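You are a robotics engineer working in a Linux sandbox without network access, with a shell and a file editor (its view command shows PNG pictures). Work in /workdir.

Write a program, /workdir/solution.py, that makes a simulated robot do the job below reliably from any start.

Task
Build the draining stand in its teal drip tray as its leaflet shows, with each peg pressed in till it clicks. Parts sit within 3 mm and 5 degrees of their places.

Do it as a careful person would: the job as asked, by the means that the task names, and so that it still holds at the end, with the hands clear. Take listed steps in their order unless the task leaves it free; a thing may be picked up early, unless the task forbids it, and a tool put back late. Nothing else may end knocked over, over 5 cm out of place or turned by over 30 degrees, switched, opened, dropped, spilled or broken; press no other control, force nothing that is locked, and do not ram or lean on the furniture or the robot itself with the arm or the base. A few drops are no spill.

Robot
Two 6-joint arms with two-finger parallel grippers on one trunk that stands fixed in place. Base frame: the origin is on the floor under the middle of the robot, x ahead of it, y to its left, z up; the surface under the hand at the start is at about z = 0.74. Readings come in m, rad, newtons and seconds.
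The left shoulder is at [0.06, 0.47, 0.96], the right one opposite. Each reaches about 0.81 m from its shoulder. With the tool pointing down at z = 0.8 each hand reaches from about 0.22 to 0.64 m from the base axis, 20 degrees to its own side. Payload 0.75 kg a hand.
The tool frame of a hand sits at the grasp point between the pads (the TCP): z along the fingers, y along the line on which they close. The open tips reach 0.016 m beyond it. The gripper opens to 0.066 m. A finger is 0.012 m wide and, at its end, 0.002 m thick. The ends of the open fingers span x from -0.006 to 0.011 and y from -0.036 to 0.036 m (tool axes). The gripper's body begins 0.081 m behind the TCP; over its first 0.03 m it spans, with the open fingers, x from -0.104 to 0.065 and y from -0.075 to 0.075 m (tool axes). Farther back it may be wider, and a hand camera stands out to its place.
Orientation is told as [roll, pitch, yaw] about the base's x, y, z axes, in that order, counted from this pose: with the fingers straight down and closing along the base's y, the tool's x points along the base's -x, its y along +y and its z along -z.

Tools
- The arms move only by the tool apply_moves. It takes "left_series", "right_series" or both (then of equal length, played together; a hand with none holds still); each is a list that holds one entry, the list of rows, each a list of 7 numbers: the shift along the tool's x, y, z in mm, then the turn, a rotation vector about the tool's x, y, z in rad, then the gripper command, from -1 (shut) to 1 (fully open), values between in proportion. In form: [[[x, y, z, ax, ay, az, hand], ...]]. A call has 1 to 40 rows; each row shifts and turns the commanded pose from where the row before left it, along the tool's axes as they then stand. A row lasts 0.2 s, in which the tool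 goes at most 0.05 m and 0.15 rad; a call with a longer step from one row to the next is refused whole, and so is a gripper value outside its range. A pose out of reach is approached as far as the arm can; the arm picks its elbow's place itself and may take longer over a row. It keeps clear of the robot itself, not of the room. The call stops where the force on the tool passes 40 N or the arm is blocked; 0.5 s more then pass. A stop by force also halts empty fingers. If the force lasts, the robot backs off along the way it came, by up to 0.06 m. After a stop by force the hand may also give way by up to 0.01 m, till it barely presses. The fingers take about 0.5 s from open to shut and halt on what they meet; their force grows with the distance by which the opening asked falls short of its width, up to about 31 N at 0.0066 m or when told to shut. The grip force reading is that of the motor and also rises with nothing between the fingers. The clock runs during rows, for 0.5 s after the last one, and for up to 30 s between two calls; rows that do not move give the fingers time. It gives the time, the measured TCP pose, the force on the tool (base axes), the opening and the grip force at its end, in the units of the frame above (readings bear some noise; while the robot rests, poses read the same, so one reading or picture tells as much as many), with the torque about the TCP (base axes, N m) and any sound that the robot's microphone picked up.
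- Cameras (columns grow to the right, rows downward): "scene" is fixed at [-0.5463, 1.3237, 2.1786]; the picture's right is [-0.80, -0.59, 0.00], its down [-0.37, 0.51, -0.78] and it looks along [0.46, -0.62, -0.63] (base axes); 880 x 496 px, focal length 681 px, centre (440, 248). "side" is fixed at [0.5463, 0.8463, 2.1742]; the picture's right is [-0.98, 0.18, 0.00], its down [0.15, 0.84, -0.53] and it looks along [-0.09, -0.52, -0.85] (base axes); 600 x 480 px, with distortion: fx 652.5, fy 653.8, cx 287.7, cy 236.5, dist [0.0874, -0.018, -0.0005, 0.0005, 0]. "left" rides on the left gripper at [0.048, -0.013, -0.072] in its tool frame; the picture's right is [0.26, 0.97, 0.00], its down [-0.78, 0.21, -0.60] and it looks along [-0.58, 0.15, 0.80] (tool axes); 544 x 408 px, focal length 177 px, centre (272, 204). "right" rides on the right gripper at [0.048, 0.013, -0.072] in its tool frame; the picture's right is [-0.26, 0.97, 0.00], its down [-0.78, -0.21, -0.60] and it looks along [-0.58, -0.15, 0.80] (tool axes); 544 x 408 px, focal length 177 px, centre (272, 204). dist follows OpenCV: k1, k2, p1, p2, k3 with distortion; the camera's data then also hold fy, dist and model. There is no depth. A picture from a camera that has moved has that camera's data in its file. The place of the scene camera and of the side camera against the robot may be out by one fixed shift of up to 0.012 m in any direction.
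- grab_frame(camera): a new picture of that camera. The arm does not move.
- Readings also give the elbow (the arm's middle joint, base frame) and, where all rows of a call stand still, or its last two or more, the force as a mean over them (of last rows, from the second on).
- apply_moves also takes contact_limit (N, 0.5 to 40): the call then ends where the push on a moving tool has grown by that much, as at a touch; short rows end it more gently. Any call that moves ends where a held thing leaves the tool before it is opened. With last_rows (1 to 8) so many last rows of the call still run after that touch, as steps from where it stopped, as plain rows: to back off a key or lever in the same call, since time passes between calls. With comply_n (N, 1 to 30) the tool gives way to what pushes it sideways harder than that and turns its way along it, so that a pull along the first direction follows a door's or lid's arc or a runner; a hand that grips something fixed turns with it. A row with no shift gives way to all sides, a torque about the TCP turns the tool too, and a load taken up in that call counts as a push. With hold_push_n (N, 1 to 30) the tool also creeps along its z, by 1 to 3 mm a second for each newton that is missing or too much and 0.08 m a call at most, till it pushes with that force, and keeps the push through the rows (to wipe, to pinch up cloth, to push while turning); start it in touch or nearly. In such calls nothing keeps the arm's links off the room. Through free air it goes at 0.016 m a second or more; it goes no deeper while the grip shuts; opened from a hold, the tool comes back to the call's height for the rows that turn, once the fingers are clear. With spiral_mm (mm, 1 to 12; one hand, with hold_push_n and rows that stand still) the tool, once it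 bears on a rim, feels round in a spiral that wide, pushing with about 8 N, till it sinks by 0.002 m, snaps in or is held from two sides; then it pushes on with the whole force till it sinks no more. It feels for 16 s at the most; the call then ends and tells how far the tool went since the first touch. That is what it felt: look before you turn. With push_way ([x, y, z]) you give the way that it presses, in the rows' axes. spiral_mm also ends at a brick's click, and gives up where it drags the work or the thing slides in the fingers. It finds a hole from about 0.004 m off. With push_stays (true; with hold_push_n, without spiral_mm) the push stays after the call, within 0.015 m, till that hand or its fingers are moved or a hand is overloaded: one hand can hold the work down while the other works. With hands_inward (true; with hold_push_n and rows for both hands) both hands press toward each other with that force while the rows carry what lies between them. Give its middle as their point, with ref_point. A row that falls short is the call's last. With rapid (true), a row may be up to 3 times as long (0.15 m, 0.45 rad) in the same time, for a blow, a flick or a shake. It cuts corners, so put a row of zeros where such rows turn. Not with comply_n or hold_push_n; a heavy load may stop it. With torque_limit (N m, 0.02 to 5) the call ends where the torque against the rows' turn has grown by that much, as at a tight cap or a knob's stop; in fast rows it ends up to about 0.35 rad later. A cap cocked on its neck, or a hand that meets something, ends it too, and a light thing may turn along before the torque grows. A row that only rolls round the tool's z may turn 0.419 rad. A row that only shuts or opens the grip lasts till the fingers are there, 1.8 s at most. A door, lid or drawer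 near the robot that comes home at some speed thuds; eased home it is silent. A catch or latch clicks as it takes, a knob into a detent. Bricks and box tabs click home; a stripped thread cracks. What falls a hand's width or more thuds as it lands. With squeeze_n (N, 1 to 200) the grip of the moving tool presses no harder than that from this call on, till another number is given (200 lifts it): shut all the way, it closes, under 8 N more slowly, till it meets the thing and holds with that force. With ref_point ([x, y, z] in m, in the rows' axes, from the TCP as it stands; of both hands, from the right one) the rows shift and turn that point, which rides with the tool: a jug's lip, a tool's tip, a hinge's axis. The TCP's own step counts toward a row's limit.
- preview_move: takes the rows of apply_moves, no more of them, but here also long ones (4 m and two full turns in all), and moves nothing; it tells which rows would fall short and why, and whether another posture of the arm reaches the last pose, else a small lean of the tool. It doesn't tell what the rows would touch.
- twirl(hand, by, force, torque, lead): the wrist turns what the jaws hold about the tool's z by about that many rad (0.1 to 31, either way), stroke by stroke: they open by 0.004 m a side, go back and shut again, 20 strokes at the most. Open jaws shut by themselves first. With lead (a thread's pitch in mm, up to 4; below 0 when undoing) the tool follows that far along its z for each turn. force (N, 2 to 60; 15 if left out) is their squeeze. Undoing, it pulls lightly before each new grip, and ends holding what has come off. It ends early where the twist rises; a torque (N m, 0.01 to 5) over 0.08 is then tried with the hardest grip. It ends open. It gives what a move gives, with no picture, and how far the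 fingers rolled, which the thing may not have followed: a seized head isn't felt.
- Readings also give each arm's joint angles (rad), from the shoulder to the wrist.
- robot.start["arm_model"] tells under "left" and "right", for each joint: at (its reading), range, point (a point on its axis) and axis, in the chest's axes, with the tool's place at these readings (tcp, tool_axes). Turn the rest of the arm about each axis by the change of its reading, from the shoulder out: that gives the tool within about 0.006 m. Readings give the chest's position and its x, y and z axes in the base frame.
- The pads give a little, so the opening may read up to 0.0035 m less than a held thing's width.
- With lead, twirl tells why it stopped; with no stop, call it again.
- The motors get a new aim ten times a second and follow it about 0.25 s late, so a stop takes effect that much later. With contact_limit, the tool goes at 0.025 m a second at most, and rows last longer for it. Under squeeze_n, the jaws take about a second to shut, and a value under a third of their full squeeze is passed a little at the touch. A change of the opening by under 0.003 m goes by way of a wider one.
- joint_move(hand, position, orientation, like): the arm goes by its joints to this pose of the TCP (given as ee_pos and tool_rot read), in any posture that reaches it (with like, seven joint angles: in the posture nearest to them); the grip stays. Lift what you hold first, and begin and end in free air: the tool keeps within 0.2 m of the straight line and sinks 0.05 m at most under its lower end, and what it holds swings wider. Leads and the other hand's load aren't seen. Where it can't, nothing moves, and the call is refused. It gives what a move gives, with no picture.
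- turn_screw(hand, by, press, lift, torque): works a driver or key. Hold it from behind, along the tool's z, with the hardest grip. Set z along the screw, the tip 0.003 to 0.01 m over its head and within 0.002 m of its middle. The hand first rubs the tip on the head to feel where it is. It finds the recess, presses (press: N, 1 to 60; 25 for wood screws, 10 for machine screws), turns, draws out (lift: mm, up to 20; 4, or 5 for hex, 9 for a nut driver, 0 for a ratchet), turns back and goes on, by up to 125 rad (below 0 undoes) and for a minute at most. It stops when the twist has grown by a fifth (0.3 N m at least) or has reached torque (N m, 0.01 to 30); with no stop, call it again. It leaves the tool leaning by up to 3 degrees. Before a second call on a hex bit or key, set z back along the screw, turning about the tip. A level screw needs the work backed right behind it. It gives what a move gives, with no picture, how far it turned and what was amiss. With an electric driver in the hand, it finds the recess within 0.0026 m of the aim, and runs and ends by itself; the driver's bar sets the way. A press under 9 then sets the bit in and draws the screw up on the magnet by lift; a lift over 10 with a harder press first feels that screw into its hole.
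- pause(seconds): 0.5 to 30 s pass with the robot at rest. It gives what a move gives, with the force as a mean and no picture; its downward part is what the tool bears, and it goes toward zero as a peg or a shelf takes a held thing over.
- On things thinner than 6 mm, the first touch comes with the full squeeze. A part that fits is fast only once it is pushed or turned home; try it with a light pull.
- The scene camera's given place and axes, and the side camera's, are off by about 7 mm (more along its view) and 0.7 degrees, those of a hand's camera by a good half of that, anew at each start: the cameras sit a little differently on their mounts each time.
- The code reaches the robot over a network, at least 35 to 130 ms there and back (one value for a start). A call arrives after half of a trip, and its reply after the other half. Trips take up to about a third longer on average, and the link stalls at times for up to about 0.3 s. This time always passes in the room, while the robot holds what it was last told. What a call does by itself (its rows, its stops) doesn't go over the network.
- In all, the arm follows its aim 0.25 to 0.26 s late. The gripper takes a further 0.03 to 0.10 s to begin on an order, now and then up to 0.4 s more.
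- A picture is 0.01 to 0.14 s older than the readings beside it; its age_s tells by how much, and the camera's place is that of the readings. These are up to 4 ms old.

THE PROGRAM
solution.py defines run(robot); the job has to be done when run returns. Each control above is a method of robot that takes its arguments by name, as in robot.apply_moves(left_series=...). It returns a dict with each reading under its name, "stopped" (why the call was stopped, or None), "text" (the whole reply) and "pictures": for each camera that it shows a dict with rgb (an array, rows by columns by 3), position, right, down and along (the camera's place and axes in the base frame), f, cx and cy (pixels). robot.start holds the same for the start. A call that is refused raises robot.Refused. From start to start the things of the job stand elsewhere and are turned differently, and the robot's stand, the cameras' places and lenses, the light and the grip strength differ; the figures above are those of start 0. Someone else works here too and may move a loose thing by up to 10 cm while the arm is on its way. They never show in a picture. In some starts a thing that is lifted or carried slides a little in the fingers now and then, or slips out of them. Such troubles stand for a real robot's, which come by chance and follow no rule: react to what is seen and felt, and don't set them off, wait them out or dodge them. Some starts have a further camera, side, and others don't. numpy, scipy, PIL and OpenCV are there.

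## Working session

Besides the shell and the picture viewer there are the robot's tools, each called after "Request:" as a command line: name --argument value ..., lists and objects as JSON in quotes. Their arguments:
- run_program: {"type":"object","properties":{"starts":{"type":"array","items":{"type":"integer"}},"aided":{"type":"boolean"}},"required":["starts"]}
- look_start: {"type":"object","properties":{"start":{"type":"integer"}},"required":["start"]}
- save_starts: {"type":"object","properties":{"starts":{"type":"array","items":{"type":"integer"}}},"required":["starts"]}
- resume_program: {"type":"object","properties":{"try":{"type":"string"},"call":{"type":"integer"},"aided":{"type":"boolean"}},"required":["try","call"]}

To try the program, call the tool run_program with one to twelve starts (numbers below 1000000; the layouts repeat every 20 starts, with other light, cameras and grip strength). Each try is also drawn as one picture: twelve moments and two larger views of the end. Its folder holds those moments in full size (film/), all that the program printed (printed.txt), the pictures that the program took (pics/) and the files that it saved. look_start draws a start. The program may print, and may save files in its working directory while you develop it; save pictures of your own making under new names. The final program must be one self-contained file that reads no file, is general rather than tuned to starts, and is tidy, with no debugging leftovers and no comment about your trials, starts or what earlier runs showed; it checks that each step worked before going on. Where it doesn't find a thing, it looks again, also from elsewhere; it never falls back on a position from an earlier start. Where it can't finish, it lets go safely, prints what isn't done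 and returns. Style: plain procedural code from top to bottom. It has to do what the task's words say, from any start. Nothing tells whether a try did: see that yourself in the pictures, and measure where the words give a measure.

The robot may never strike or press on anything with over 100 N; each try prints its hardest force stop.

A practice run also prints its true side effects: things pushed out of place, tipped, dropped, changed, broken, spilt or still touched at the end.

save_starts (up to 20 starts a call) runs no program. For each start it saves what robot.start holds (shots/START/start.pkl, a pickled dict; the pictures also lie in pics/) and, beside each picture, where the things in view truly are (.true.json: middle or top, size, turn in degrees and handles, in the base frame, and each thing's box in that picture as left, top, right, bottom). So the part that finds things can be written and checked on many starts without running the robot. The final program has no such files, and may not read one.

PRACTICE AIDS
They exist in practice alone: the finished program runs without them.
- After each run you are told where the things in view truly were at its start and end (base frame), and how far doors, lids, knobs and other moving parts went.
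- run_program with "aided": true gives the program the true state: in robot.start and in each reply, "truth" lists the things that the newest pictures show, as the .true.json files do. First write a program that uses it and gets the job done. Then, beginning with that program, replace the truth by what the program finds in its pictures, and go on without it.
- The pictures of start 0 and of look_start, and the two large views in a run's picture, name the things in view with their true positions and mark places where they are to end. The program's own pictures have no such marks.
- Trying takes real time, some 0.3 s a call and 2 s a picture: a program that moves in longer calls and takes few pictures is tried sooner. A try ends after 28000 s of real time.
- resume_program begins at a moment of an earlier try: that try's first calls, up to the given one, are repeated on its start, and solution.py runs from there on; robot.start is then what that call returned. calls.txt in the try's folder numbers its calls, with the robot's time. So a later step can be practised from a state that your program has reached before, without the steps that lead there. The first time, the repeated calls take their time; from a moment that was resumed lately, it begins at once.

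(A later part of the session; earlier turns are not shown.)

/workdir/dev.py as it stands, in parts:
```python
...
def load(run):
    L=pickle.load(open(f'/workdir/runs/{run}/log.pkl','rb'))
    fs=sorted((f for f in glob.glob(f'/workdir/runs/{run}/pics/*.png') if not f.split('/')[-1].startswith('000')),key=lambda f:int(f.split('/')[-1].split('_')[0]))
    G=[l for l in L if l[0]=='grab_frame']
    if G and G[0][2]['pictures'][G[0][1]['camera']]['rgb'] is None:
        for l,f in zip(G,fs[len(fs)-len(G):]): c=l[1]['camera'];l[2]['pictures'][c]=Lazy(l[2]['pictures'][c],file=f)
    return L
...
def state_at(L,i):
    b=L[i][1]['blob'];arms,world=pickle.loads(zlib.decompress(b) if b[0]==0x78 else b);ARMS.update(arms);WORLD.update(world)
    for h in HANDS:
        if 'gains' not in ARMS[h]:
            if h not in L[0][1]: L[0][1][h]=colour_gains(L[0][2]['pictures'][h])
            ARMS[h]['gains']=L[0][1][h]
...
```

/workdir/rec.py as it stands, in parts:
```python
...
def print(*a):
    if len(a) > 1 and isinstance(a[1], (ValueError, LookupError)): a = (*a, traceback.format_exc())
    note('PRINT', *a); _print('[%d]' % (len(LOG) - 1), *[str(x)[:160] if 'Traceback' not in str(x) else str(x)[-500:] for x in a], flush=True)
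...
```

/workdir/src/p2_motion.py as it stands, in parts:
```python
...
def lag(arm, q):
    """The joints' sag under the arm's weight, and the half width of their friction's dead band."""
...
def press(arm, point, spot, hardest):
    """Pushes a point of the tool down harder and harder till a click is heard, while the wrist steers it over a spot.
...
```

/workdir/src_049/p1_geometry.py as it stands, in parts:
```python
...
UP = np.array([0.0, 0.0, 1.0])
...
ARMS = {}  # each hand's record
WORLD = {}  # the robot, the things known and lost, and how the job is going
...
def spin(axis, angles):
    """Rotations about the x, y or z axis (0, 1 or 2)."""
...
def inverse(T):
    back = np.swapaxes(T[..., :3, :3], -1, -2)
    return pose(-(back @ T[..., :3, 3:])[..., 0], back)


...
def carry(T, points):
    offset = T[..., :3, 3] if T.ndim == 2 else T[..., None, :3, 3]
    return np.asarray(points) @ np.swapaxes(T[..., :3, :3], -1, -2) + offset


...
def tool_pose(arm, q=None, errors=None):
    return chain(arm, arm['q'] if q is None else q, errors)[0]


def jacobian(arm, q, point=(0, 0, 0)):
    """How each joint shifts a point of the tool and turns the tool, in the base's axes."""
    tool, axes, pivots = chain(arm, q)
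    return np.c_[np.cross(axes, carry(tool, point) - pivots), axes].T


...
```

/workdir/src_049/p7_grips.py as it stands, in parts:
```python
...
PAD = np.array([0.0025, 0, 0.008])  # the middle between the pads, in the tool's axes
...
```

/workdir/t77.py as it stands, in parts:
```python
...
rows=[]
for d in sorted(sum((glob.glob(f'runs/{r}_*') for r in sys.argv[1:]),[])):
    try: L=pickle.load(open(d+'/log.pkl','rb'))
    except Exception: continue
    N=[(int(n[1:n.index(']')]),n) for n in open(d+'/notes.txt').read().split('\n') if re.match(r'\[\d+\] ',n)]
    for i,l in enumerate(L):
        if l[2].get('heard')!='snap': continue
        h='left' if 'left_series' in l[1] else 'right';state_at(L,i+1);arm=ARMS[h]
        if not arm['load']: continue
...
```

```bash
cd /workdir; cat > t79.py <<'EOF'
from dev import *
import re
np.set_printoptions(precision=1,suppress=True,linewidth=220)
rows=[]
for d in sorted(sum((glob.glob(f'runs/{r}_*') for r in sys.argv[1:]),[])):
    try: L=pickle.load(open(d+'/log.pkl','rb'))
    except Exception: continue
    N=[(int(n[1:n.index(']')]),n) for n in open(d+'/notes.txt').read().split('\n') if re.match(r'\[\d+\] ',n)]
    for j,n in N:
        if ' press 7 ' not in n: continue
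        h='left' if 'left_series' in L[j+1][1] else 'right';state_at(L,j+1);a=ARMS[h]
        if not a['load']: continue
        pt=carry(a['hold'],carry(inverse(a['hold']),PAD)[2]*UP);q0=a['q'].copy();J=jacobian(a,q0,pt);W=spin(2,q0[0])[:2,:2];lean=tool_pose(a)[:2,2]@W*57.3;S=[];num=a['load']['number']
        for k in range(j,j+9):
            m=[x for c,x in N if c==k and ' press ' in x]
            state_at(L,k+1);b=ARMS[h]
            if not b['load']: break
            if m: o=np.array(m[0].split('[')[2].split(']')[0].split(),float);ref=carry(tool_pose(b),pt)*1000-o
            o=carry(tool_pose(b),pt)*1000-ref
            S.append(dict(off=np.r_[o[:2]@W,o[2]],dq=(b['q']-q0)*1000,lagq=(b['aim']-b['q']-lag(b,b['q'])[0])*1000,F=np.r_[b['force'][:2]@W,b['force'][2]],click=WORLD['click']))
            if not m: break
        rows.append(dict(run=d[5:],call=j,num=num,lean=lean,J=J,W=W,S=S,q=q0))
pickle.dump(rows,open('v/press.pkl','wb'));print(len(rows))
EOF
python3 t79.py 042 043 045 046 050; python3 - <<'EOF'
import pickle,numpy as np
np.set_printoptions(precision=1,suppress=True,linewidth=220)
R=pickle.load(open('/workdir/v/press.pkl','rb'))
for r in sorted(R,key=lambda r:r['lean'][1]):
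    if abs(r['lean'][1])>15: print(r['run'],r['call'],r['num'],r['lean'].round(),'Jz',r['J'][2,3:]*1000,'tan',np.array([s['off'][1] for s in r['S']]),'dq1',np.array([s['dq'][0] for s in r['S']]).round(),'dq4',np.array([s['dq'][3] for s in r['S']]).round(),'lag4',np.array([s['lagq'][3] for s in r['S']]).round())
EOF
```

```text
564
045_start152 546 8 [ 37. -36.] Jz [-109.9   80.5   -0.4] tan [-2.1 -2.6 -2.1 -2.4] dq1 [ 0. -4. -4. -4.] dq4 [ 0. 34. 56. 55.] lag4 [ 0. 32. 47.  2.]
046_start166 597 7 [  7. -28.] Jz [-89.9   2.2  -0. ] tan [0.4 2.2 2.5 2.8 2.9] dq1 [ 0. -1. -1. -1. -1.] dq4 [ 0. 14. 15. 16. 17.] lag4 [ 2. 15. 16. 17. -1.]
046_start170 673 7 [  8. -28.] Jz [-90.9  -2.6  -0.2] tan [-1.4 -0.2 -0.   0.1] dq1 [ 0. -4. -6. -6.] dq4 [ 0. 22. 28. 29.] lag4 [-0. 14. 21. -1.]
045_start147 588 1 [  3. -27.] Jz [-88.7   8.5  -0.1] tan [-1.6 -1.9 -2.  -1.7] dq1 [  0.  -6. -10.  -9.] dq4 [ 0. 16. 25. 24.] lag4 [ 0. 19. 27.  1.]
046_start162 305 8 [ 30. -27.] Jz [-97.3 -48.2  -0.3] tan [-3.3 -3.8 -2.9 -3.2] dq1 [ 0. -6. -7. -7.] dq4 [ 0. 26. 40. 36.] lag4 [-1. 25. 35.  4.]
042_start42 348 8 [ 30. -27.] Jz [-95.1 -48.1  -0.3] tan [-0.9 -2.1 -1.4 -1.5] dq1 [ 0. -5. -7. -7.] dq4 [ 0. 25. 44. 44.] lag4 [-7. 16. 20.  1.]
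046_start160 534 2 [ 10. -26.] Jz [-86.2 -10.5  -0.2] tan [-1.3 -1.   1.   1. ] dq1 [ 0. -5. -5. -5.] dq4 [ 0. 19. 33. 33.] lag4 [ 0. 15. 16. -0.]
046_start164 628 6 [ 11. -26.] Jz [-82.8  -6.4   0. ] tan [0.9 1.1 1.1 1.2 0.9] dq1 [ 0. -2. -2. -5. -4.] dq4 [ 0.  8.  8. 16. 14.] lag4 [ 0. 16. 23. 20.  3.]
045_start144 794 7 [ 10. -26.] Jz [-85.5 -11.4   0.1] tan [-1.1  0.9  2.6  3.5  3.4] dq1 [ 0. -0.  0.  2.  3.] dq4 [ 0. 15. 23. 22. 14.] lag4 [ 1. 19. 19. 20.  8.]
045_start157 542 1 [ 10. -26.] Jz [-83.3  -7.8   0.2] tan [0.2 1.  1.3 2.3 2.3] dq1 [ 0. -2. -2. -2. -2.] dq4 [ 0. 12. 15. 23. 21.] lag4 [-0. 16. 21. 19.  1.]
046_start164 658 7 [ 10. -26.] Jz [-85.4 -11.7   0. ] tan [-0.4 -0.2  0.1  0.7  0.4] dq1 [ 0. -3. -4. -5. -5.] dq4 [ 0. 11. 17. 21. 19.] lag4 [-0. 19. 25. 29.  2.]
045_start144 763 6 [ 11. -26.] Jz [-81.1  -9.4   0.1] tan [-0.3  1.   2.   2.2  2.1] dq1 [ 0. -1. -1. -1. -1.] dq4 [ 0. 12. 19. 19. 16.] lag4 [-1. 16. 15. 16.  3.]
046_start160 502 1 [ 11. -26.] Jz [-80.2  -9.2  -0.2] tan [0.4 1.9 2.3 2.2 2.2] dq1 [ 0. -0. -0. -0. -0.] dq4 [ 0. 12. 11.  8.  8.] lag4 [ 0. 13. 16. 19.  0.]
050_start44 660 7 [ 10. -26.] Jz [-83.3 -14.2   0.1] tan [-2.  -2.2 -1.1 -1. ] dq1 [ 0. -5. -8. -8.] dq4 [ 0. 17. 32. 35.] lag4 [-0. 18. 21.  3.]
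046_start166 445 2 [ 11. -25.] Jz [-82.1 -13.   -0.1] tan [-0.4 -0.3  0.2  0.6  0.3] dq1 [ 0. -3. -5. -6. -6.] dq4 [ 0. 12. 20. 21. 22.] lag4 [-0. 18. 20. 28. -1.]
043_start67 697 0 [ 12. -25.] Jz [-75.2  -6.6   0.1] tan [-0.5 -0.8 -0.4  0.6] dq1 [ 0. -3. -3. -5.] dq4 [ 0.  7. 12. 28.] lag4 [ 2. 22. 31. 28.]
045_start147 558 0 [ 11. -25.] Jz [-75.6  -5.2  -0.1] tan [-1.7 -2.5 -1.9 -1.5] dq1 [  0.  -6. -11. -10.] dq4 [ 0. 16. 36. 38.] lag4 [-2. 17. 17. -3.]
046_start162 538 5 [ 11. -25.] Jz [-81.5 -12.   -0.1] tan [0.3 0.1 0.4 1.1 1.3] dq1 [ 0. -2. -4. -4. -4.] dq4 [ 0.  8. 15. 18. 16.] lag4 [-0. 18. 20. 24.  2.]
046_start166 415 1 [ 12. -25.] Jz [-76.2 -10.2  -0.2] tan [0.2 0.7 1.  1.8 1.6] dq1 [ 0. -2. -1. -2. -1.] dq4 [ 0.  9. 10. 17. 12.] lag4 [ 1. 16. 23. 21.  5.]
050_start44 629 6 [ 11. -25.] Jz [-78.6 -11.4   0.1] tan [-1.1 -1.4 -1.3 -0.1 -0.3] dq1 [  0.  -5.  -7. -10. -10.] dq4 [ 0. 17. 25. 40. 40.] lag4 [-1. 14. 21. 21. -2.]
046_start160 472 0 [ 12. -25.] Jz [-74.3  -9.4  -0.1] tan [-0.2  0.6  1.8  2.   2.2] dq1 [ 0. -1. -1. -1. -1.] dq4 [ 0. 12. 23. 22. 22.] lag4 [-4. 15. 11. 13. -1.]
046_start161 435 0 [ 16. -24.] Jz [-72.7 -15.6  -0.1] tan [-0.1  0.4  1.3  2.2] dq1 [ 0. -0. -0. -0.] dq4 [ 0. 10. 18. 25.] lag4 [-2. 17. 17. 13.]
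050_start190 677 7 [ 15. -24.] Jz [-77.9 -24.5  -0.5] tan [-1.9 -3.2 -2.8 -3.3] dq1 [  0.  -7. -11. -18.] dq4 [ 0. 19. 41. 63.] lag4 [-3. 15. 15. -8.]
046_start160 563 3 [ 16. -24.] Jz [-79.6 -35.5  -0.2] tan [0.2 1.  1.  0.9 1. ] dq1 [ 0. -2. -3. -5. -4.] dq4 [ 0. 12. 15. 18. 17.] lag4 [ 0. 13. 15. 17.  1.]
045_start147 678 4 [ 15. -24.] Jz [-65.1 -10.3  -0.2] tan [-1.2 -1.2 -1.3 -0.7 -0.6] dq1 [ 0. -1. -7. -8. -6.] dq4 [ 0.  6. 26. 33. 29.] lag4 [-4. 22. 18. 20.  3.]
050_start190 440 0 [ 16. -24.] Jz [-71.  -17.4  -0.3] tan [-1.4 -1.1 -0.5  0.6] dq1 [ 0. -2. -4. -5.] dq4 [ 0. 13. 24. 32.] lag4 [-1. 16. 16. 16.]
045_start157 572 2 [ 16. -24.] Jz [-76.8 -30.5   0.2] tan [0.5 1.4 1.7 1.7 1.5] dq1 [ 0. -1.  1. -0. -1.] dq4 [0. 9. 4. 6. 6.] lag4 [ 1. 15. 22. 23. -0.]
050_start50 652 7 [ 14. -23.] Jz [-74.5 -23.9  -0.2] tan [-2.1 -1.4 -0.5 -1. ] dq1 [ 0. -5. -6. -8.] dq4 [ 0. 24. 34. 41.] lag4 [-3.  9. 14. -5.]
046_start170 438 0 [ 14. -23.] Jz [-70.2 -17.2  -0. ] tan [-0.5 -0.3 -0.4  0.8] dq1 [ 0. -2. -3. -4.] dq4 [ 0.  9. 12. 27.] lag4 [-0. 17. 26. 23.]
050_start50 416 0 [ 14. -23.] Jz [-69.5 -17.    0.2] tan [ 0.  -0.1 -0.2  0.2] dq1 [ 0. -2. -2. -4.] dq4 [ 0.  9.  9. 16.] lag4 [-1. 13. 23. 26.]
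050_start185 494 3 [ 17. -23.] Jz [-75.2 -30.9  -0.2] tan [0.8 0.5 0.9 1.  0.7] dq1 [ 0. -3. -4. -5. -3.] dq4 [ 0.  7.  9. 10. -1.] lag4 [ 1. 14. 16. 17. -1.]
046_start162 569 6 [ 17. -23.] Jz [-76.4 -33.2  -0.1] tan [-0.9 -1.5 -0.9 -0.8] dq1 [ 0. -4. -5. -5.] dq4 [ 0. 11. 20. 20.] lag4 [ 2. 19. 26.  1.]
046_start166 476 3 [ 16. -23.] Jz [-75.5 -33.8  -0.3] tan [-1.2 -1.2 -0.7 -0.9] dq1 [ 0. -3. -5. -5.] dq4 [ 0. 13. 25. 22.] lag4 [ 5. 19. 23.  2.]
045_start144 547 0 [ 16. -23.] Jz [-68.9 -24.7   0.1] tan [0.9 1.1 2.  2. ] dq1 [ 0. -0.  0.  0.] dq4 [ 0.  4. 10.  9.] lag4 [-4. 16. 14. 14.]
050_start44 429 0 [ 16. -23.] Jz [-68.9 -25.3   0.1] tan [-0.6 -0.1  0.1  0.5] dq1 [ 0. -1. -1. -2.] dq4 [ 0.  6. 11. 17.] lag4 [ 0. 19. 24. 26.]
046_start164 427 0 [ 17. -22.] Jz [-68.5 -26.   -0. ] tan [-1.7 -1.3 -0.1  0.1] dq1 [ 0. -2. -3. -5.] dq4 [ 0. 11. 24. 31.] lag4 [-0. 21. 23. 26.]
046_start165 468 3 [ 16. -22.] Jz [-72.3 -31.9  -0. ] tan [-0.3 -0.7  0.5  0.6] dq1 [ 0. -3. -6. -5.] dq4 [ 0.  9. 27. 27.] lag4 [-0. 17. 10.  0.]
050_start185 464 2 [ 18. -22.] Jz [-69.7 -31.7  -0.3] tan [-0.7 -1.2  0.3  0.3] dq1 [ 0. -4. -4. -3.] dq4 [ 0. 10. 24. 17.] lag4 [-0. 17. 18. -1.]
045_start151 515 0 [ 19. -21.] Jz [-59.  -21.1  -0.1] tan [0.6 0.6 0.6 0.8] dq1 [ 0. -0. -0. -0.] dq4 [0. 2. 2. 8.] lag4 [-1. 17. 22. 21.]
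046_start165 438 2 [ 17. -21.] Jz [-66.5 -32.3   0. ] tan [ 0.1 -0.3  0.7  0.9] dq1 [ 0. -3. -4. -4.] dq4 [ 0.  6. 15. 17.] lag4 [-1. 15. 14. -2.]
045_start148 969 7 [ -2. -21.] Jz [-62.8  20.9  -0.3] tan [0.8 1.2 1.5 3.3 3.2 3.4] dq1 [ 0. -1. -0. -1.  0.  1.] dq4 [ 0.  5.  7. 18. 12. 11.] lag4 [-1. 14. 17.  8. 11.  1.]
050_start188 699 7 [ -2. -21.] Jz [-62.8  22.2  -0.4] tan [0.9 1.3 1.5 3.  2.9] dq1 [ 0.  0. -0. -0.  3.] dq4 [ 0.  1.  3.  9. -1.] lag4 [-0. 16. 18. 16. -6.]
046_start162 507 4 [ 19. -21.] Jz [-62.8 -31.1  -0. ] tan [-1.  -1.   0.6  0.5  0.6] dq1 [ 0. -3. -3. -4. -4.] dq4 [ 0. 14. 35. 30. 31.] lag4 [-5. 15.  8. 11. -1.]
046_start167 446 0 [ 18. -21.] Jz [-60.  -27.9  -0.1] tan [-0.4 -0.4 -0.2 -0.3] dq1 [ 0. -2. -4. -4.] dq4 [ 0.  9. 21. 20.] lag4 [ 1. 13. 11. 17.]
045_start157 511 0 [ 18. -21.] Jz [-61.  -31.1   0.2] tan [-0.2 -0.1  0.4  0.4  0.4] dq1 [ 0. -3. -3. -3. -3.] dq4 [ 0. 14. 17. 17. 16.] lag4 [-1.  8. 12. 15.  0.]
050_start194 682 7 [ -1. -21.] Jz [-61.5  18.2   0. ] tan [-0.9 -0.7 -0.7  1.1  1. ] dq1 [ 0. -2. -4. -5. -4.] dq4 [ 0.  9. 13. 23. 20.] lag4 [ 1. 15. 21. 21. -5.]
046_start171 405 0 [ 18. -20.] Jz [-57.2 -25.1   0.4] tan [0.6 0.5 1.2 1. ] dq1 [ 0.  0. -1.  0.] dq4 [ 0. -2.  8.  3.] lag4 [ 2. 19. 14. 19.]
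043_start71 281 8 [ 20. -20.] Jz [-64.2 -45.6  -0.2] tan [0.6 2.1 1.9 2.  2.3] dq1 [ 0. -0. -0.  0.  3.] dq4 [ 0. 16. 11.  6. -0.] lag4 [4. 5. 4. 6. 6.]
045_start151 441 8 [ 21. -20.] Jz [-62.9 -46.7  -0.4] tan [ 0.1 -0.1 -0.3  0.5  0.2] dq1 [ 0. -3. -4. -5. -4.] dq4 [ 0. 10. 13. 19. 18.] lag4 [ 2. 11. 16. 18.  1.]
042_start46 298 8 [ 22. -20.] Jz [-63.7 -52.9  -0.4] tan [0.5 1.3 1.6 2.5 2.2] dq1 [0. 0. 0. 1. 1.] dq4 [ 0.  8.  7. 10.  5.] lag4 [ 3. 13. 15. 11.  5.]
046_start166 322 8 [ 22. -19.] Jz [-63.2 -53.8  -0.4] tan [0.2 0.4 1.9 1.6] dq1 [ 0. -1. -0.  0.] dq4 [ 0.  6. 17. 18.] lag4 [ 0. 15. 11. -1.]
045_start152 749 4 [ 20. -19.] Jz [-59.2 -43.4  -0.4] tan [-0.2  0.1  0.1  0.2] dq1 [ 0. -0. -1. -3.] dq4 [ 0.  7. 11. 14.] lag4 [ 9. 14. 17. 20.]
046_start171 343 8 [ 21. -19.] Jz [-59.5 -49.5   0.3] tan [-1.2 -1.7 -1.8 -0.4 -0.4] dq1 [ 0. -3. -7. -7. -7.] dq4 [ 0.  9. 21. 30. 31.] lag4 [-0. 17. 19. 23. -0.]
045_start147 709 5 [  1. -19.] Jz [-61.1   6.4  -0.1] tan [-0.1 -0.5 -0.5  0.6  1. ] dq1 [ 0. -3. -5. -6. -6.] dq4 [ 0.  5. 13. 21. 22.] lag4 [-3. 15. 18. 20. -0.]
046_start161 609 5 [  4. -19.] Jz [-60.3  -1.5  -0.1] tan [1.1 1.8 1.6 2.  2. ] dq1 [ 0.  0. -1. -1. -1.] dq4 [0. 4. 7. 8. 8.] lag4 [ 0. 12. 12. 13. -0.]
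042_start59 413 9 [ 37. -19.] Jz [-64.2 -96.4  -0.6] tan [-3.4 -4.8 -4.5 -4.8] dq1 [ 0. -6. -7. -8.] dq4 [ 0. 42. 51. 48.] lag4 [-1.  0. 16.  3.]
050_start44 597 5 [  4. -19.] Jz [-59.   -3.7   0. ] tan [0.8 1.  1.2 2.  1.5] dq1 [ 0.  0.  0. -1.  1.] dq4 [0. 0. 2. 8. 0.] lag4 [-1. 16. 18. 15. -5.]
046_start167 618 5 [  1. -18.] Jz [-59.    6.1   0. ] tan [0.6 1.2 1.2 1.6 2. ] dq1 [ 0. -1. -1. -1. -0.] dq4 [0. 5. 7. 6. 6.] lag4 [-1. 13. 16. 20.  0.]
050_start194 650 6 [  2. -18.] Jz [-55.8   4.6   0.1] tan [-1.4 -1.7 -1.3  0.4  0.6] dq1 [ 0. -4. -6. -6. -5.] dq4 [ 0. 10. 18. 25. 24.] lag4 [-0. 12. 18. 22. -4.]
043_start69 868 7 [  9. -18.] Jz [-61.7 -20.7  -0.4] tan [-2.3 -1.6  1.2  2.9  4.  14.8] dq1 [ 0. -2. -2.  1.  3. 19.] dq4 [ 0.  8. 25. 25. 26. 38.] lag4 [ 1. 20. 18. 22. 20.  4.]
050_start190 645 6 [  7. -18.] Jz [-58.4 -12.8  -0.3] tan [-0.2  0.1  0.4  0.1  0.2] dq1 [ 0. -4. -4. -5. -6.] dq4 [ 0. 15. 14. 15. 18.] lag4 [ 0.  5. 11. 16. -6.]
046_start166 567 6 [  7. -18.] Jz [-57.  -11.9  -0.1] tan [0.  1.9 1.8 2.  1.7 1.8] dq1 [ 0. -1. -1. -1. -1. -0.] dq4 [ 0. 11. 11.  9.  5.  3.] lag4 [-0.  8.  6.  7. 10.  2.]
042_start46 400 1 [ 10. -18.] Jz [-56.9 -20.3  -0.3] tan [-0.5  1.5  1.3  1.6  1.6] dq1 [ 0. -0. -1. -1. -0.] dq4 [ 0. 12. 11.  9.  9.] lag4 [ 2.  9. 10. 13.  1.]
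046_start166 537 5 [  7. -18.] Jz [-53.5 -10.2  -0.1] tan [-0.1  1.6  1.8  1.7  1.8] dq1 [ 0. -1. -0. -0.  1.] dq4 [ 0. 13. 12.  9.  8.] lag4 [-3.  5.  5.  7.  1.]
050_start50 618 6 [  6. -18.] Jz [-58.  -12.1   0. ] tan [1.4 1.4 1.8 2.  1.9] dq1 [ 0. -1. -2. -2. -2.] dq4 [0. 4. 8. 8. 7.] lag4 [  0.  10.   9.  11. -12.]
050_start190 615 5 [  8. -18.] Jz [-54.2 -14.3  -0.3] tan [-0.9 -0.7 -0.5  1.1  0.9] dq1 [ 0. -4. -3. -4. -4.] dq4 [ 0. 13. 13. 23. 21.] lag4 [ 0.  8. 17. 15. -8.]
050_start185 556 5 [  9. -18.] Jz [-53.2 -13.6  -0.1] tan [-0.3  0.7  1.   1.3  1.3] dq1 [ 0. -0. -1. -2.  2.] dq4 [ 0.  7.  9.  7. -7.] lag4 [-0. 11. 11. 14.  2.]
050_start50 586 5 [  8. -17.] Jz [-54.3 -13.8   0. ] tan [0.5 1.1 1.  1.4 1.5] dq1 [ 0. -0. -1. -1. -0.] dq4 [0. 5. 5. 3. 3.] lag4 [ -2.  11.  13.  16. -11.]
046_start170 642 6 [  8. -17.] Jz [-55.6 -16.3  -0. ] tan [-0.9 -0.6 -0.5  1.7  1.9] dq1 [ 0. -4. -4. -4. -4.] dq4 [ 0. 13. 14. 28. 30.] lag4 [-1.  9. 18. 14. -2.]
043_start76 619 5 [  8. -17.] Jz [-53.9 -13.6  -0.3] tan [0.8 1.3 1.4 1.7 2.4 2.6] dq1 [ 0. -1. -1. -1. -0.  1.] dq4 [ 0.  8.  8.  9. 11.  9.] lag4 [-1.  7.  9.  9.  7.  2.]
046_start165 530 5 [  8. -17.] Jz [-51.3 -12.7   0. ] tan [0.4 1.4 1.4 1.6 1.2 1.5] dq1 [ 0.  0. -0. -1. -0. -0.] dq4 [0. 8. 9. 8. 4. 4.] lag4 [-2.  8.  8.  8. 11. -1.]
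046_start170 610 5 [  9. -17.] Jz [-51.3 -17.    0. ] tan [1.1 1.4 1.4 1.4 1.5] dq1 [ 0. -1. -0. -0.  1.] dq4 [ 0.  4.  1. -1. -2.] lag4 [ 1.  8. 12. 15.  1.]
046_start166 506 4 [  9. -17.] Jz [-47.9 -13.3  -0.1] tan [0.6 1.1 1.2 1.1 1.8 1.4] dq1 [ 0. -0. -0.  0.  0.  0.] dq4 [0. 6. 7. 4. 7. 4.] lag4 [ 1.  8.  8. 12. 10.  3.]
042_start46 491 4 [  8. -17.] Jz [-49.  -12.4  -0.2] tan [1.2 1.3 1.3 1.2 2.  1.9] dq1 [ 0. -1. -2. -3. -2. -2.] dq4 [0. 4. 6. 6. 9. 9.] lag4 [-2.  8.  7.  8.  7. -0.]
045_start152 575 9 [ 38. -17.] Jz [ -62.  -106.    -0.7] tan [-1.2 -2.1 -1.5 -1.7] dq1 [ 0. -3. -5. -5.] dq4 [ 0. 17. 43. 42.] lag4 [-4. 16. 12.  1.]
046_start163 676 7 [-11. -17.] Jz [-52.3  43.3   0.2] tan [1.6 2.2 2.1 2.3 2.3 2.1] dq1 [ 0. -0. -1.  1.  1.  1.] dq4 [ 0.  3.  4.  2.  1. -1.] lag4 [ 1. 10. 10. 13. 14.  2.]
043_start69 842 6 [  7. -17.] Jz [-52.9 -16.   -0.2] tan [-2.  -1.8 -1.9 -0.  -0. ] dq1 [ 0. -3. -5. -5. -5.] dq4 [ 0. 10. 17. 26. 24.] lag4 [-0. 14. 20. 24.  2.]
043_start60 396 1 [  8. -17.] Jz [-54.3 -18.9  -0.4] tan [-1.2 -0.3  0.6  1.1  1.3] dq1 [ 0. -2. -3. -3. -3.] dq4 [ 0. 13. 20. 22. 25.] lag4 [-3. 10. 11. 14. -3.]
046_start164 595 5 [  9. -17.] Jz [-51.  -19.9  -0. ] tan [-0.1  0.3  1.   2.3  2.4] dq1 [ 0. -0. -0.  1.  1.] dq4 [ 0.  2.  6. 11. 12.] lag4 [ 0. 15. 17. 14. -1.]
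045_start152 487 8 [ 37. -17.] Jz [ -60.6 -103.4   -0.6] tan [0.8 0.2 0.7 1.1] dq1 [ 0. -2. -3. -3.] dq4 [ 0. 19. 34. 46.] lag4 [-1.  6.  8. 10.]
042_start52 361 9 [ 38. -17.] Jz [ -60.2 -106.3    0.1] tan [-1.  -1.4 -1.4 -2.4] dq1 [ 0. -3. -6. -8.] dq4 [ 0. 12. 42. 45.] lag4 [ 3. 15.  5. -4.]
050_start185 589 6 [ 12. -17.] Jz [-50.3 -25.8  -0.2] tan [0.7 0.2 0.4 1.6 0.9] dq1 [ 0. -2. -5. -4. -4.] dq4 [ 0.  6. 14. 18. 10.] lag4 [-0.  8.  5.  5. -8.]
043_start76 651 6 [ 12. -16.] Jz [-52.3 -27.8  -0.3] tan [-0.6  1.7  2.   1.6  1.8] dq1 [0. 1. 1. 1. 3.] dq4 [ 0. 15. 13.  4.  2.] lag4 [0. 5. 4. 8. 2.]
046_start167 495 1 [ 22. -16.] Jz [-50.7 -61.3   0.1] tan [-0.4 -0.3  0.1  0.3  0.8] dq1 [ 0. -1. -2. -2. -2.] dq4 [ 0.  2.  9. 11. 12.] lag4 [ 1. 18. 16. 19. -2.]
042_start41 367 0 [ 21. -16.] Jz [-49.5 -50.2   0. ] tan [0.2 0.6 0.8 1.7 2. ] dq1 [ 0. -0. -1.  1.  2.] dq4 [ 0. 10. 11. 13. 11.] lag4 [ 0.  9. 11. 11.  2.]
045_start144 732 5 [  9. -16.] Jz [-50.  -21.5   0.1] tan [0.3 1.1 1.5 1.9 1.8] dq1 [0. 0. 1. 1. 1.] dq4 [0. 4. 4. 5. 5.] lag4 [-0. 12. 12. 11. -0.]
043_start69 576 8 [ 30. -16.] Jz [-59.3 -96.2  -0.6] tan [-1.1 -1.  -0.3 -0.7] dq1 [ 0. -3. -4. -4.] dq4 [ 0. 17. 26. 25.] lag4 [-2.  9. 11.  1.]
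046_start164 565 4 [ 10. -16.] Jz [-48.9 -21.4  -0. ] tan [0.6 1.6 1.9 2.2 2.2] dq1 [0. 0. 2. 3. 3.] dq4 [0. 8. 2. 2. 0.] lag4 [ 1.  7. 11.  9.  1.]
046_start163 644 6 [ -9. -16.] Jz [-52.2  35.6   0.2] tan [-0.1  0.2  0.4  1.2  1. ] dq1 [ 0. -3. -3. -4. -4.] dq4 [ 0.  9. 10. 15. 15.] lag4 [ 1.  9. 14. 15.  0.]
042_start52 311 8 [ 37. -16.] Jz [ -57.9 -105.9    0.1] tan [1.  1.2 1.2 0.6] dq1 [ 0.  0. -1. -1.] dq4 [ 0. 11. 29. 31.] lag4 [-3. 11.  1.  9.]
050_start185 620 7 [ 11. -16.] Jz [-50.2 -26.1  -0. ] tan [0.9 0.7 0.4 1.6 1.8] dq1 [ 0. -3. -3. -3. -1.] dq4 [ 0.  7.  8. 13.  8.] lag4 [-0.  6.  9.  8. -8.]
046_start160 596 4 [ 13. -16.] Jz [-44.4 -26.3  -0.2] tan [-0.3  0.3  0.6  0.5] dq1 [ 0.  0. -0. -1.] dq4 [ 0.  5.  8. 10.] lag4 [-1. 11. 13. 14.]
046_start165 593 7 [ 10. -16.] Jz [-49.5 -25.4   0.1] tan [-0.3  0.6  1.   1.2  1.6  1.6] dq1 [ 0. -0. -2. -2. -3. -2.] dq4 [ 0.  8. 15. 16. 16. 17.] lag4 [-1. 10.  6.  7.  8. -1.]
042_start44 572 4 [ 11. -16.] Jz [-47.3 -25.6   0.1] tan [-0.2  0.1  0.2  0.4  2.3  2. ] dq1 [ 0. -0. -0.  0. -0. -0.] dq4 [ 0.  3.  4.  2. 17. 17.] lag4 [-1. 14. 18. 25. 14.  0.]
042_start41 396 1 [ 11. -16.] Jz [-51.5 -30.7   0. ] tan [0.6 1.3 1.2 1.4 1.5] dq1 [ 0. -1. -1. -1. -2.] dq4 [0. 7. 6. 7. 7.] lag4 [ 0.  9. 11. 12. -1.]
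046_start167 586 4 [ 10. -15.] Jz [-45.6 -23.9  -0. ] tan [-0.3  0.   0.3  0.7  1.4  1.7] dq1 [ 0. -3. -3. -4. -3. -3.] dq4 [ 0. 13. 13. 17. 17. 18.] lag4 [ 0.  4.  9.  8. 10. -1.]
046_start165 563 6 [ 12. -15.] Jz [-46.7 -28.    0. ] tan [-1.  -0.7 -0.3  1.1  1.2] dq1 [ 0. -1. -2. -2. -2.] dq4 [ 0.  7. 10. 20. 20.] lag4 [ 0. 13. 18. 15. -0.]
045_start148 625 8 [25. 15.] Jz [ 47.  -70.8  -0.4] tan [ 0.1 -1.1 -1.3 -1.4] dq1 [0. 1. 0. 0.] dq4 [  0. -16. -25. -23.] lag4 [ 2. -4.  0. -3.]
046_start163 561 4 [11. 15.] Jz [ 44.7 -21.4   0.3] tan [ 0.2  0.  -0.3 -0.9] dq1 [ 0.  0.  1. -0.] dq4 [ 0. -2. -6. -6.] lag4 [  2. -14. -14. -18.]
046_start168 417 9 [26. 15.] Jz [ 48.9 -76.5  -0.7] tan [ 0.3 -1.2 -1.  -1.  -0.9] dq1 [ 0. -0. -0. -1. -0.] dq4 [  0. -14. -15. -13. -14.] lag4 [ -6.  -7.  -7. -11.   0.]
046_start169 614 4 [12. 16.] Jz [ 45.8 -26.8  -0.1] tan [-0.2 -0.9 -1.3 -2.5 -2.6] dq1 [ 0.  1.  1. -0. -1.] dq4 [  0.  -9. -12. -15. -15.] lag4 [ 1. -6. -6. -3. -0.]
043_start63 416 1 [10. 16.] Jz [ 50.1 -25.4  -0.1] tan [-0.3 -0.8 -1.3 -2.1 -2.1] dq1 [ 0. -0.  0. -0. -1.] dq4 [ 0. -1. -4. -5. -4.] lag4 [ -4. -14. -13. -13.  -2.]
050_start194 365 8 [23. 16.] Jz [ 50.2 -65.7   0.1] tan [-0.1  0.3  0.4  0. ] dq1 [0. 2. 2. 2.] dq4 [ 0. -4. -7. -8.] lag4 [ -3. -11. -16. -23.]
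042_start50 528 4 [10. 16.] Jz [ 46.8 -21.6  -0.1] tan [ 1.3 -0.3 -0.9 -1.7 -1.7] dq1 [ 0.  0.  0. -1. -2.] dq4 [  0. -14. -18. -19. -16.] lag4 [ -1.  -9.  -9. -10.  -3.]
050_start188 588 4 [11. 16.] Jz [ 44.8 -22.4  -0.3] tan [-0.2 -0.6 -1.  -1.1] dq1 [ 0. -0.  0.  0.] dq4 [ 0. -4. -6. -7.] lag4 [-0. -9. -8. -8.]
043_start74 471 2 [10. 16.] Jz [ 53.2 -26.1  -0.2] tan [ 0.1  0.1 -0.1 -1.3 -1.3] dq1 [0. 4. 4. 3. 3.] dq4 [  0. -12. -15. -19. -19.] lag4 [ -2.  -7. -11. -14.  -0.]
045_start148 854 4 [11. 16.] Jz [ 46.1 -24.2  -0.3] tan [-0.2 -0.5 -1.4 -1.1] dq1 [0. 1. 0. 0.] dq4 [  0.  -4. -11.  -8.] lag4 [ -1. -11.  -8. -10.]
043_start74 327 8 [24. 16.] Jz [ 50.7 -66.7  -0.6] tan [1.3 1.  0.6 0.4] dq1 [0. 1. 1. 2.] dq4 [  0. -11. -17. -22.] lag4 [ -1. -15. -22. -28.]
043_start74 534 4 [10. 16.] Jz [ 46.3 -19.3  -0.3] tan [0.4 0.5 0.3 0.1] dq1 [0. 3. 3. 4.] dq4 [  0. -10. -13. -16.] lag4 [ -1.  -8. -12. -17.]
046_start168 611 4 [12. 17.] Jz [ 47.2 -24.   -0.3] tan [ 1.   0.2 -0.1 -1.1] dq1 [ 0. -0. -0.  0.] dq4 [  0.  -8.  -8. -18.] lag4 [ -1. -13. -18. -14.]
043_start69 516 8 [36. 17.] Jz [ 60.6 -98.   -0.7] tan [ 2.5  3.   3.2  2.3 -0.9 -1.3] dq1 [0. 4. 8. 8. 8. 7.] dq4 [   0.  -23.  -54.  -68.  -99. -100.] lag4 [ -2. -17. -12. -26. -19. -18.]
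042_start55 370 0 [19. 18.] Jz [ 54.1 -45.5   0.2] tan [ 1.3  0.6  0.4 -0.3] dq1 [0. 1. 2. 2.] dq4 [  0. -14. -17. -24.] lag4 [ -0. -12. -18. -20.]
043_start74 441 1 [ 6. 18.] Jz [ 56.6 -10.   -0.3] tan [ 0.1 -0.9 -1.2 -2.2 -2.1] dq1 [0. 2. 2. 1. 1.] dq4 [  0. -12. -14. -18. -18.] lag4 [ -1.  -8. -11. -11.  -0.]
045_start158 504 8 [35. 18.] Jz [  61.3 -101.1   -0.6] tan [1.5 2.7 2.7 3.3] dq1 [0. 4. 6. 6.] dq4 [  0. -25. -40. -35.] lag4 [ -0. -10. -19.  -5.]
045_start149 770 5 [ 1. 18.] Jz [58.5  6.3  0.1] tan [ 0.2 -0.8 -1.1 -1.2 -1.1] dq1 [0. 3. 3. 3. 3.] dq4 [  0. -13. -14. -13. -13.] lag4 [  0.  -7. -11. -16.   0.]
046_start169 645 5 [ 6. 18.] Jz [57.2 -8.  -0.1] tan [-0.3 -1.  -1.1 -1.4 -1.9 -1.9] dq1 [0. 1. 1. 1. 1. 1.] dq4 [  0.  -8.  -8.  -8. -11. -10.] lag4 [ -1. -10. -14. -17. -15.  -1.]
045_start158 534 9 [23. 19.] Jz [ 59.9 -61.3  -0.2] tan [1.4 1.9 1.  0.9] dq1 [0. 4. 6. 6.] dq4 [  0. -17. -29. -31.] lag4 [ -3. -12. -15.   2.]
045_start158 564 0 [19. 19.] Jz [ 55.5 -43.3  -0.2] tan [2.4 3.2 2.  1.9] dq1 [0. 5. 9. 9.] dq4 [  0. -17. -45. -45.] lag4 [ -0. -16. -10.   0.]
042_start53 375 0 [20. 20.] Jz [ 58.9 -39.9   0.1] tan [ 0.6  0.4 -0.4 -0.7] dq1 [0. 0. 3. 3.] dq4 [  0.  -5. -24. -29.] lag4 [  0. -21. -16. -17.]
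050_start194 540 3 [19. 20.] Jz [ 66.7 -48.5   0.2] tan [1.6 2.4 1.6 1.6] dq1 [0. 5. 9. 9.] dq4 [  0. -15. -35. -36.] lag4 [ -2. -14. -11.  -7.]
043_start78 386 0 [19. 20.] Jz [ 58.3 -38.3  -0.4] tan [-0.   0.1  0.  -0.5 -0.7] dq1 [0. 2. 4. 5. 4.] dq4 [  0.  -8. -20. -21. -24.] lag4 [ -1. -13.  -8. -12.   2.]
043_start69 556 8 [30. 21.] Jz [ 69.2 -65.4  -0.7] tan [-1.5 -2.1 -2.  -1.9] dq1 [ 0. -0. -1. -2.] dq4 [  0.  -7. -16. -15.] lag4 [ -2. -21. -18. -19.]
050_start188 445 0 [17. 21.] Jz [ 61.1 -26.6  -0.4] tan [ 0.7  0.2  0.2 -0.1] dq1 [0. 3. 3. 3.] dq4 [  0. -19. -19. -23.] lag4 [  2.  -5. -13. -18.]
045_start149 573 0 [17. 21.] Jz [ 66.1 -31.3   0.5] tan [ 0.5  0.7 -0.1 -0.3 -0.2 -1.1] dq1 [0. 2. 3. 6. 6. 5.] dq4 [  0.  -5. -19. -32. -29. -34.] lag4 [  1. -19. -18. -13. -23. -25.]
046_start163 498 2 [20. 21.] Jz [ 66.9 -34.7   0.5] tan [ 0.5  0.8  0.8 -0.6 -0.6] dq1 [0. 3. 3. 4. 4.] dq4 [  0. -10. -11. -25. -28.] lag4 [ -1. -14. -24. -20.   3.]
042_start59 444 0 [19. 21.] Jz [ 64.6 -32.1  -0.3] tan [-0.1 -0.5 -0.5 -0.4] dq1 [0. 1. 1. 1.] dq4 [  0. -10. -11. -12.] lag4 [ -2. -13. -18. -23.]
046_start163 529 3 [18. 22.] Jz [ 70.4 -34.2   0.5] tan [1.2 1.4 0.9 0.9] dq1 [0. 3. 6. 7.] dq4 [  0.  -7. -23. -25.] lag4 [  1. -22. -20.   2.]
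050_start194 448 0 [15. 22.] Jz [ 63.  -19.7   0.3] tan [1.3 1.5 1.9 1.1 1.2] dq1 [ 0.  3.  7. 10. 10.] dq4 [  0. -10. -19. -33. -32.] lag4 [  2. -15. -18. -17.  -3.]
046_start169 470 0 [17. 23.] Jz [ 68.4 -26.8  -0. ] tan [-0.6 -1.1 -1.1 -1.1] dq1 [0. 0. 1. 1.] dq4 [  0.  -7. -11. -12.] lag4 [  3. -14. -13. -17.]
045_start148 708 0 [17. 23.] Jz [ 66.3 -20.7  -0.2] tan [ 0.1 -0.7 -0.8 -0.9] dq1 [ 0. -0. -0.  0.] dq4 [  0.  -9. -11. -15.] lag4 [  0. -17. -21. -22.]
046_start163 458 1 [15. 23.] Jz [ 73.  -18.5   0.5] tan [ 0.8  0.8  0.4 -0.6 -0.4] dq1 [0. 3. 3. 5. 4.] dq4 [  0. -13. -16. -27. -27.] lag4 [  2. -15. -23. -23.   0.]
045_start158 595 1 [11. 23.] Jz [ 76.1 -23.8  -0.1] tan [0.5 1.4 0.7 0.6] dq1 [0. 6. 7. 7.] dq4 [  0. -12. -21. -21.] lag4 [  0. -15. -20.   0.]
046_start168 466 0 [17. 23.] Jz [ 67.8 -18.8  -0.3] tan [-0.5 -1.2 -1.3 -1.4] dq1 [ 0. -0. -0. -1.] dq4 [ 0. -8. -9. -8.] lag4 [  2. -14. -17. -21.]
043_start78 512 4 [16. 24.] Jz [ 69.3 -17.6  -0.5] tan [ 0.4 -0.2 -1.2 -1.1 -1.1] dq1 [0. 2. 2. 3. 2.] dq4 [  0. -13. -21. -13. -13.] lag4 [ -0. -14. -14. -18.  -1.]
045_start149 800 6 [12. 24.] Jz [ 77.4 -14.2   0.5] tan [1.4 0.6 0.4 0.6] dq1 [0. 2. 5. 6.] dq4 [  0. -12. -21. -23.] lag4 [  0. -18. -18.   2.]
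046_start169 678 6 [12. 26.] Jz [ 80.1 -10.5  -0. ] tan [-0.5 -0.8 -0.9 -2.  -1.9] dq1 [0. 3. 3. 3. 3.] dq4 [  0. -15. -16. -21. -21.] lag4 [  0. -10. -16. -16.   0.]
050_start194 510 2 [ 6. 26.] Jz [87.1 -2.1  0.2] tan [2.2 3.  3.5 3.9] dq1 [ 0.  7. 13. 17.] dq4 [  0. -17. -33. -43.] lag4 [  0. -19. -24.  -5.]
045_start149 829 7 [11. 26.] Jz [ 87.3 -12.8   0.5] tan [ 0.8 -0.   0.1 -0.6 -0.6] dq1 [0. 3. 5. 6. 5.] dq4 [  0. -16. -18. -25. -21.] lag4 [  2. -16. -23. -26.  -4.]
046_start169 709 7 [11. 26.] Jz [ 86.5 -11.9  -0.1] tan [-0.5 -1.  -1.6 -2.2 -2.2] dq1 [0. 2. 3. 4. 4.] dq4 [  0. -10. -17. -23. -24.] lag4 [  0. -18. -18. -17.   1.]
050_start194 480 1 [ 7. 27.] Jz [84.4  4.3  0.2] tan [-0.3 -0.1  0.2  0.2] dq1 [0. 2. 6. 6.] dq4 [  0.  -3. -11. -11.] lag4 [ -0. -22. -23.   3.]
045_start158 685 4 [ 9. 29.] Jz [88.3  8.  -0.1] tan [ 0.5  0.4 -0.4 -0.4] dq1 [0. 2. 6. 5.] dq4 [  0.  -9. -24. -24.] lag4 [  0. -22. -19.   0.]
045_start158 485 8 [19. 35.] Jz [116.    2.5  -0.4] tan [2.2 3.9 4.5 2.7] dq1 [ 0.  7. 12. 15.] dq4 [  0. -20. -42. -72.] lag4 [ -0. -30. -43. -47.]
```

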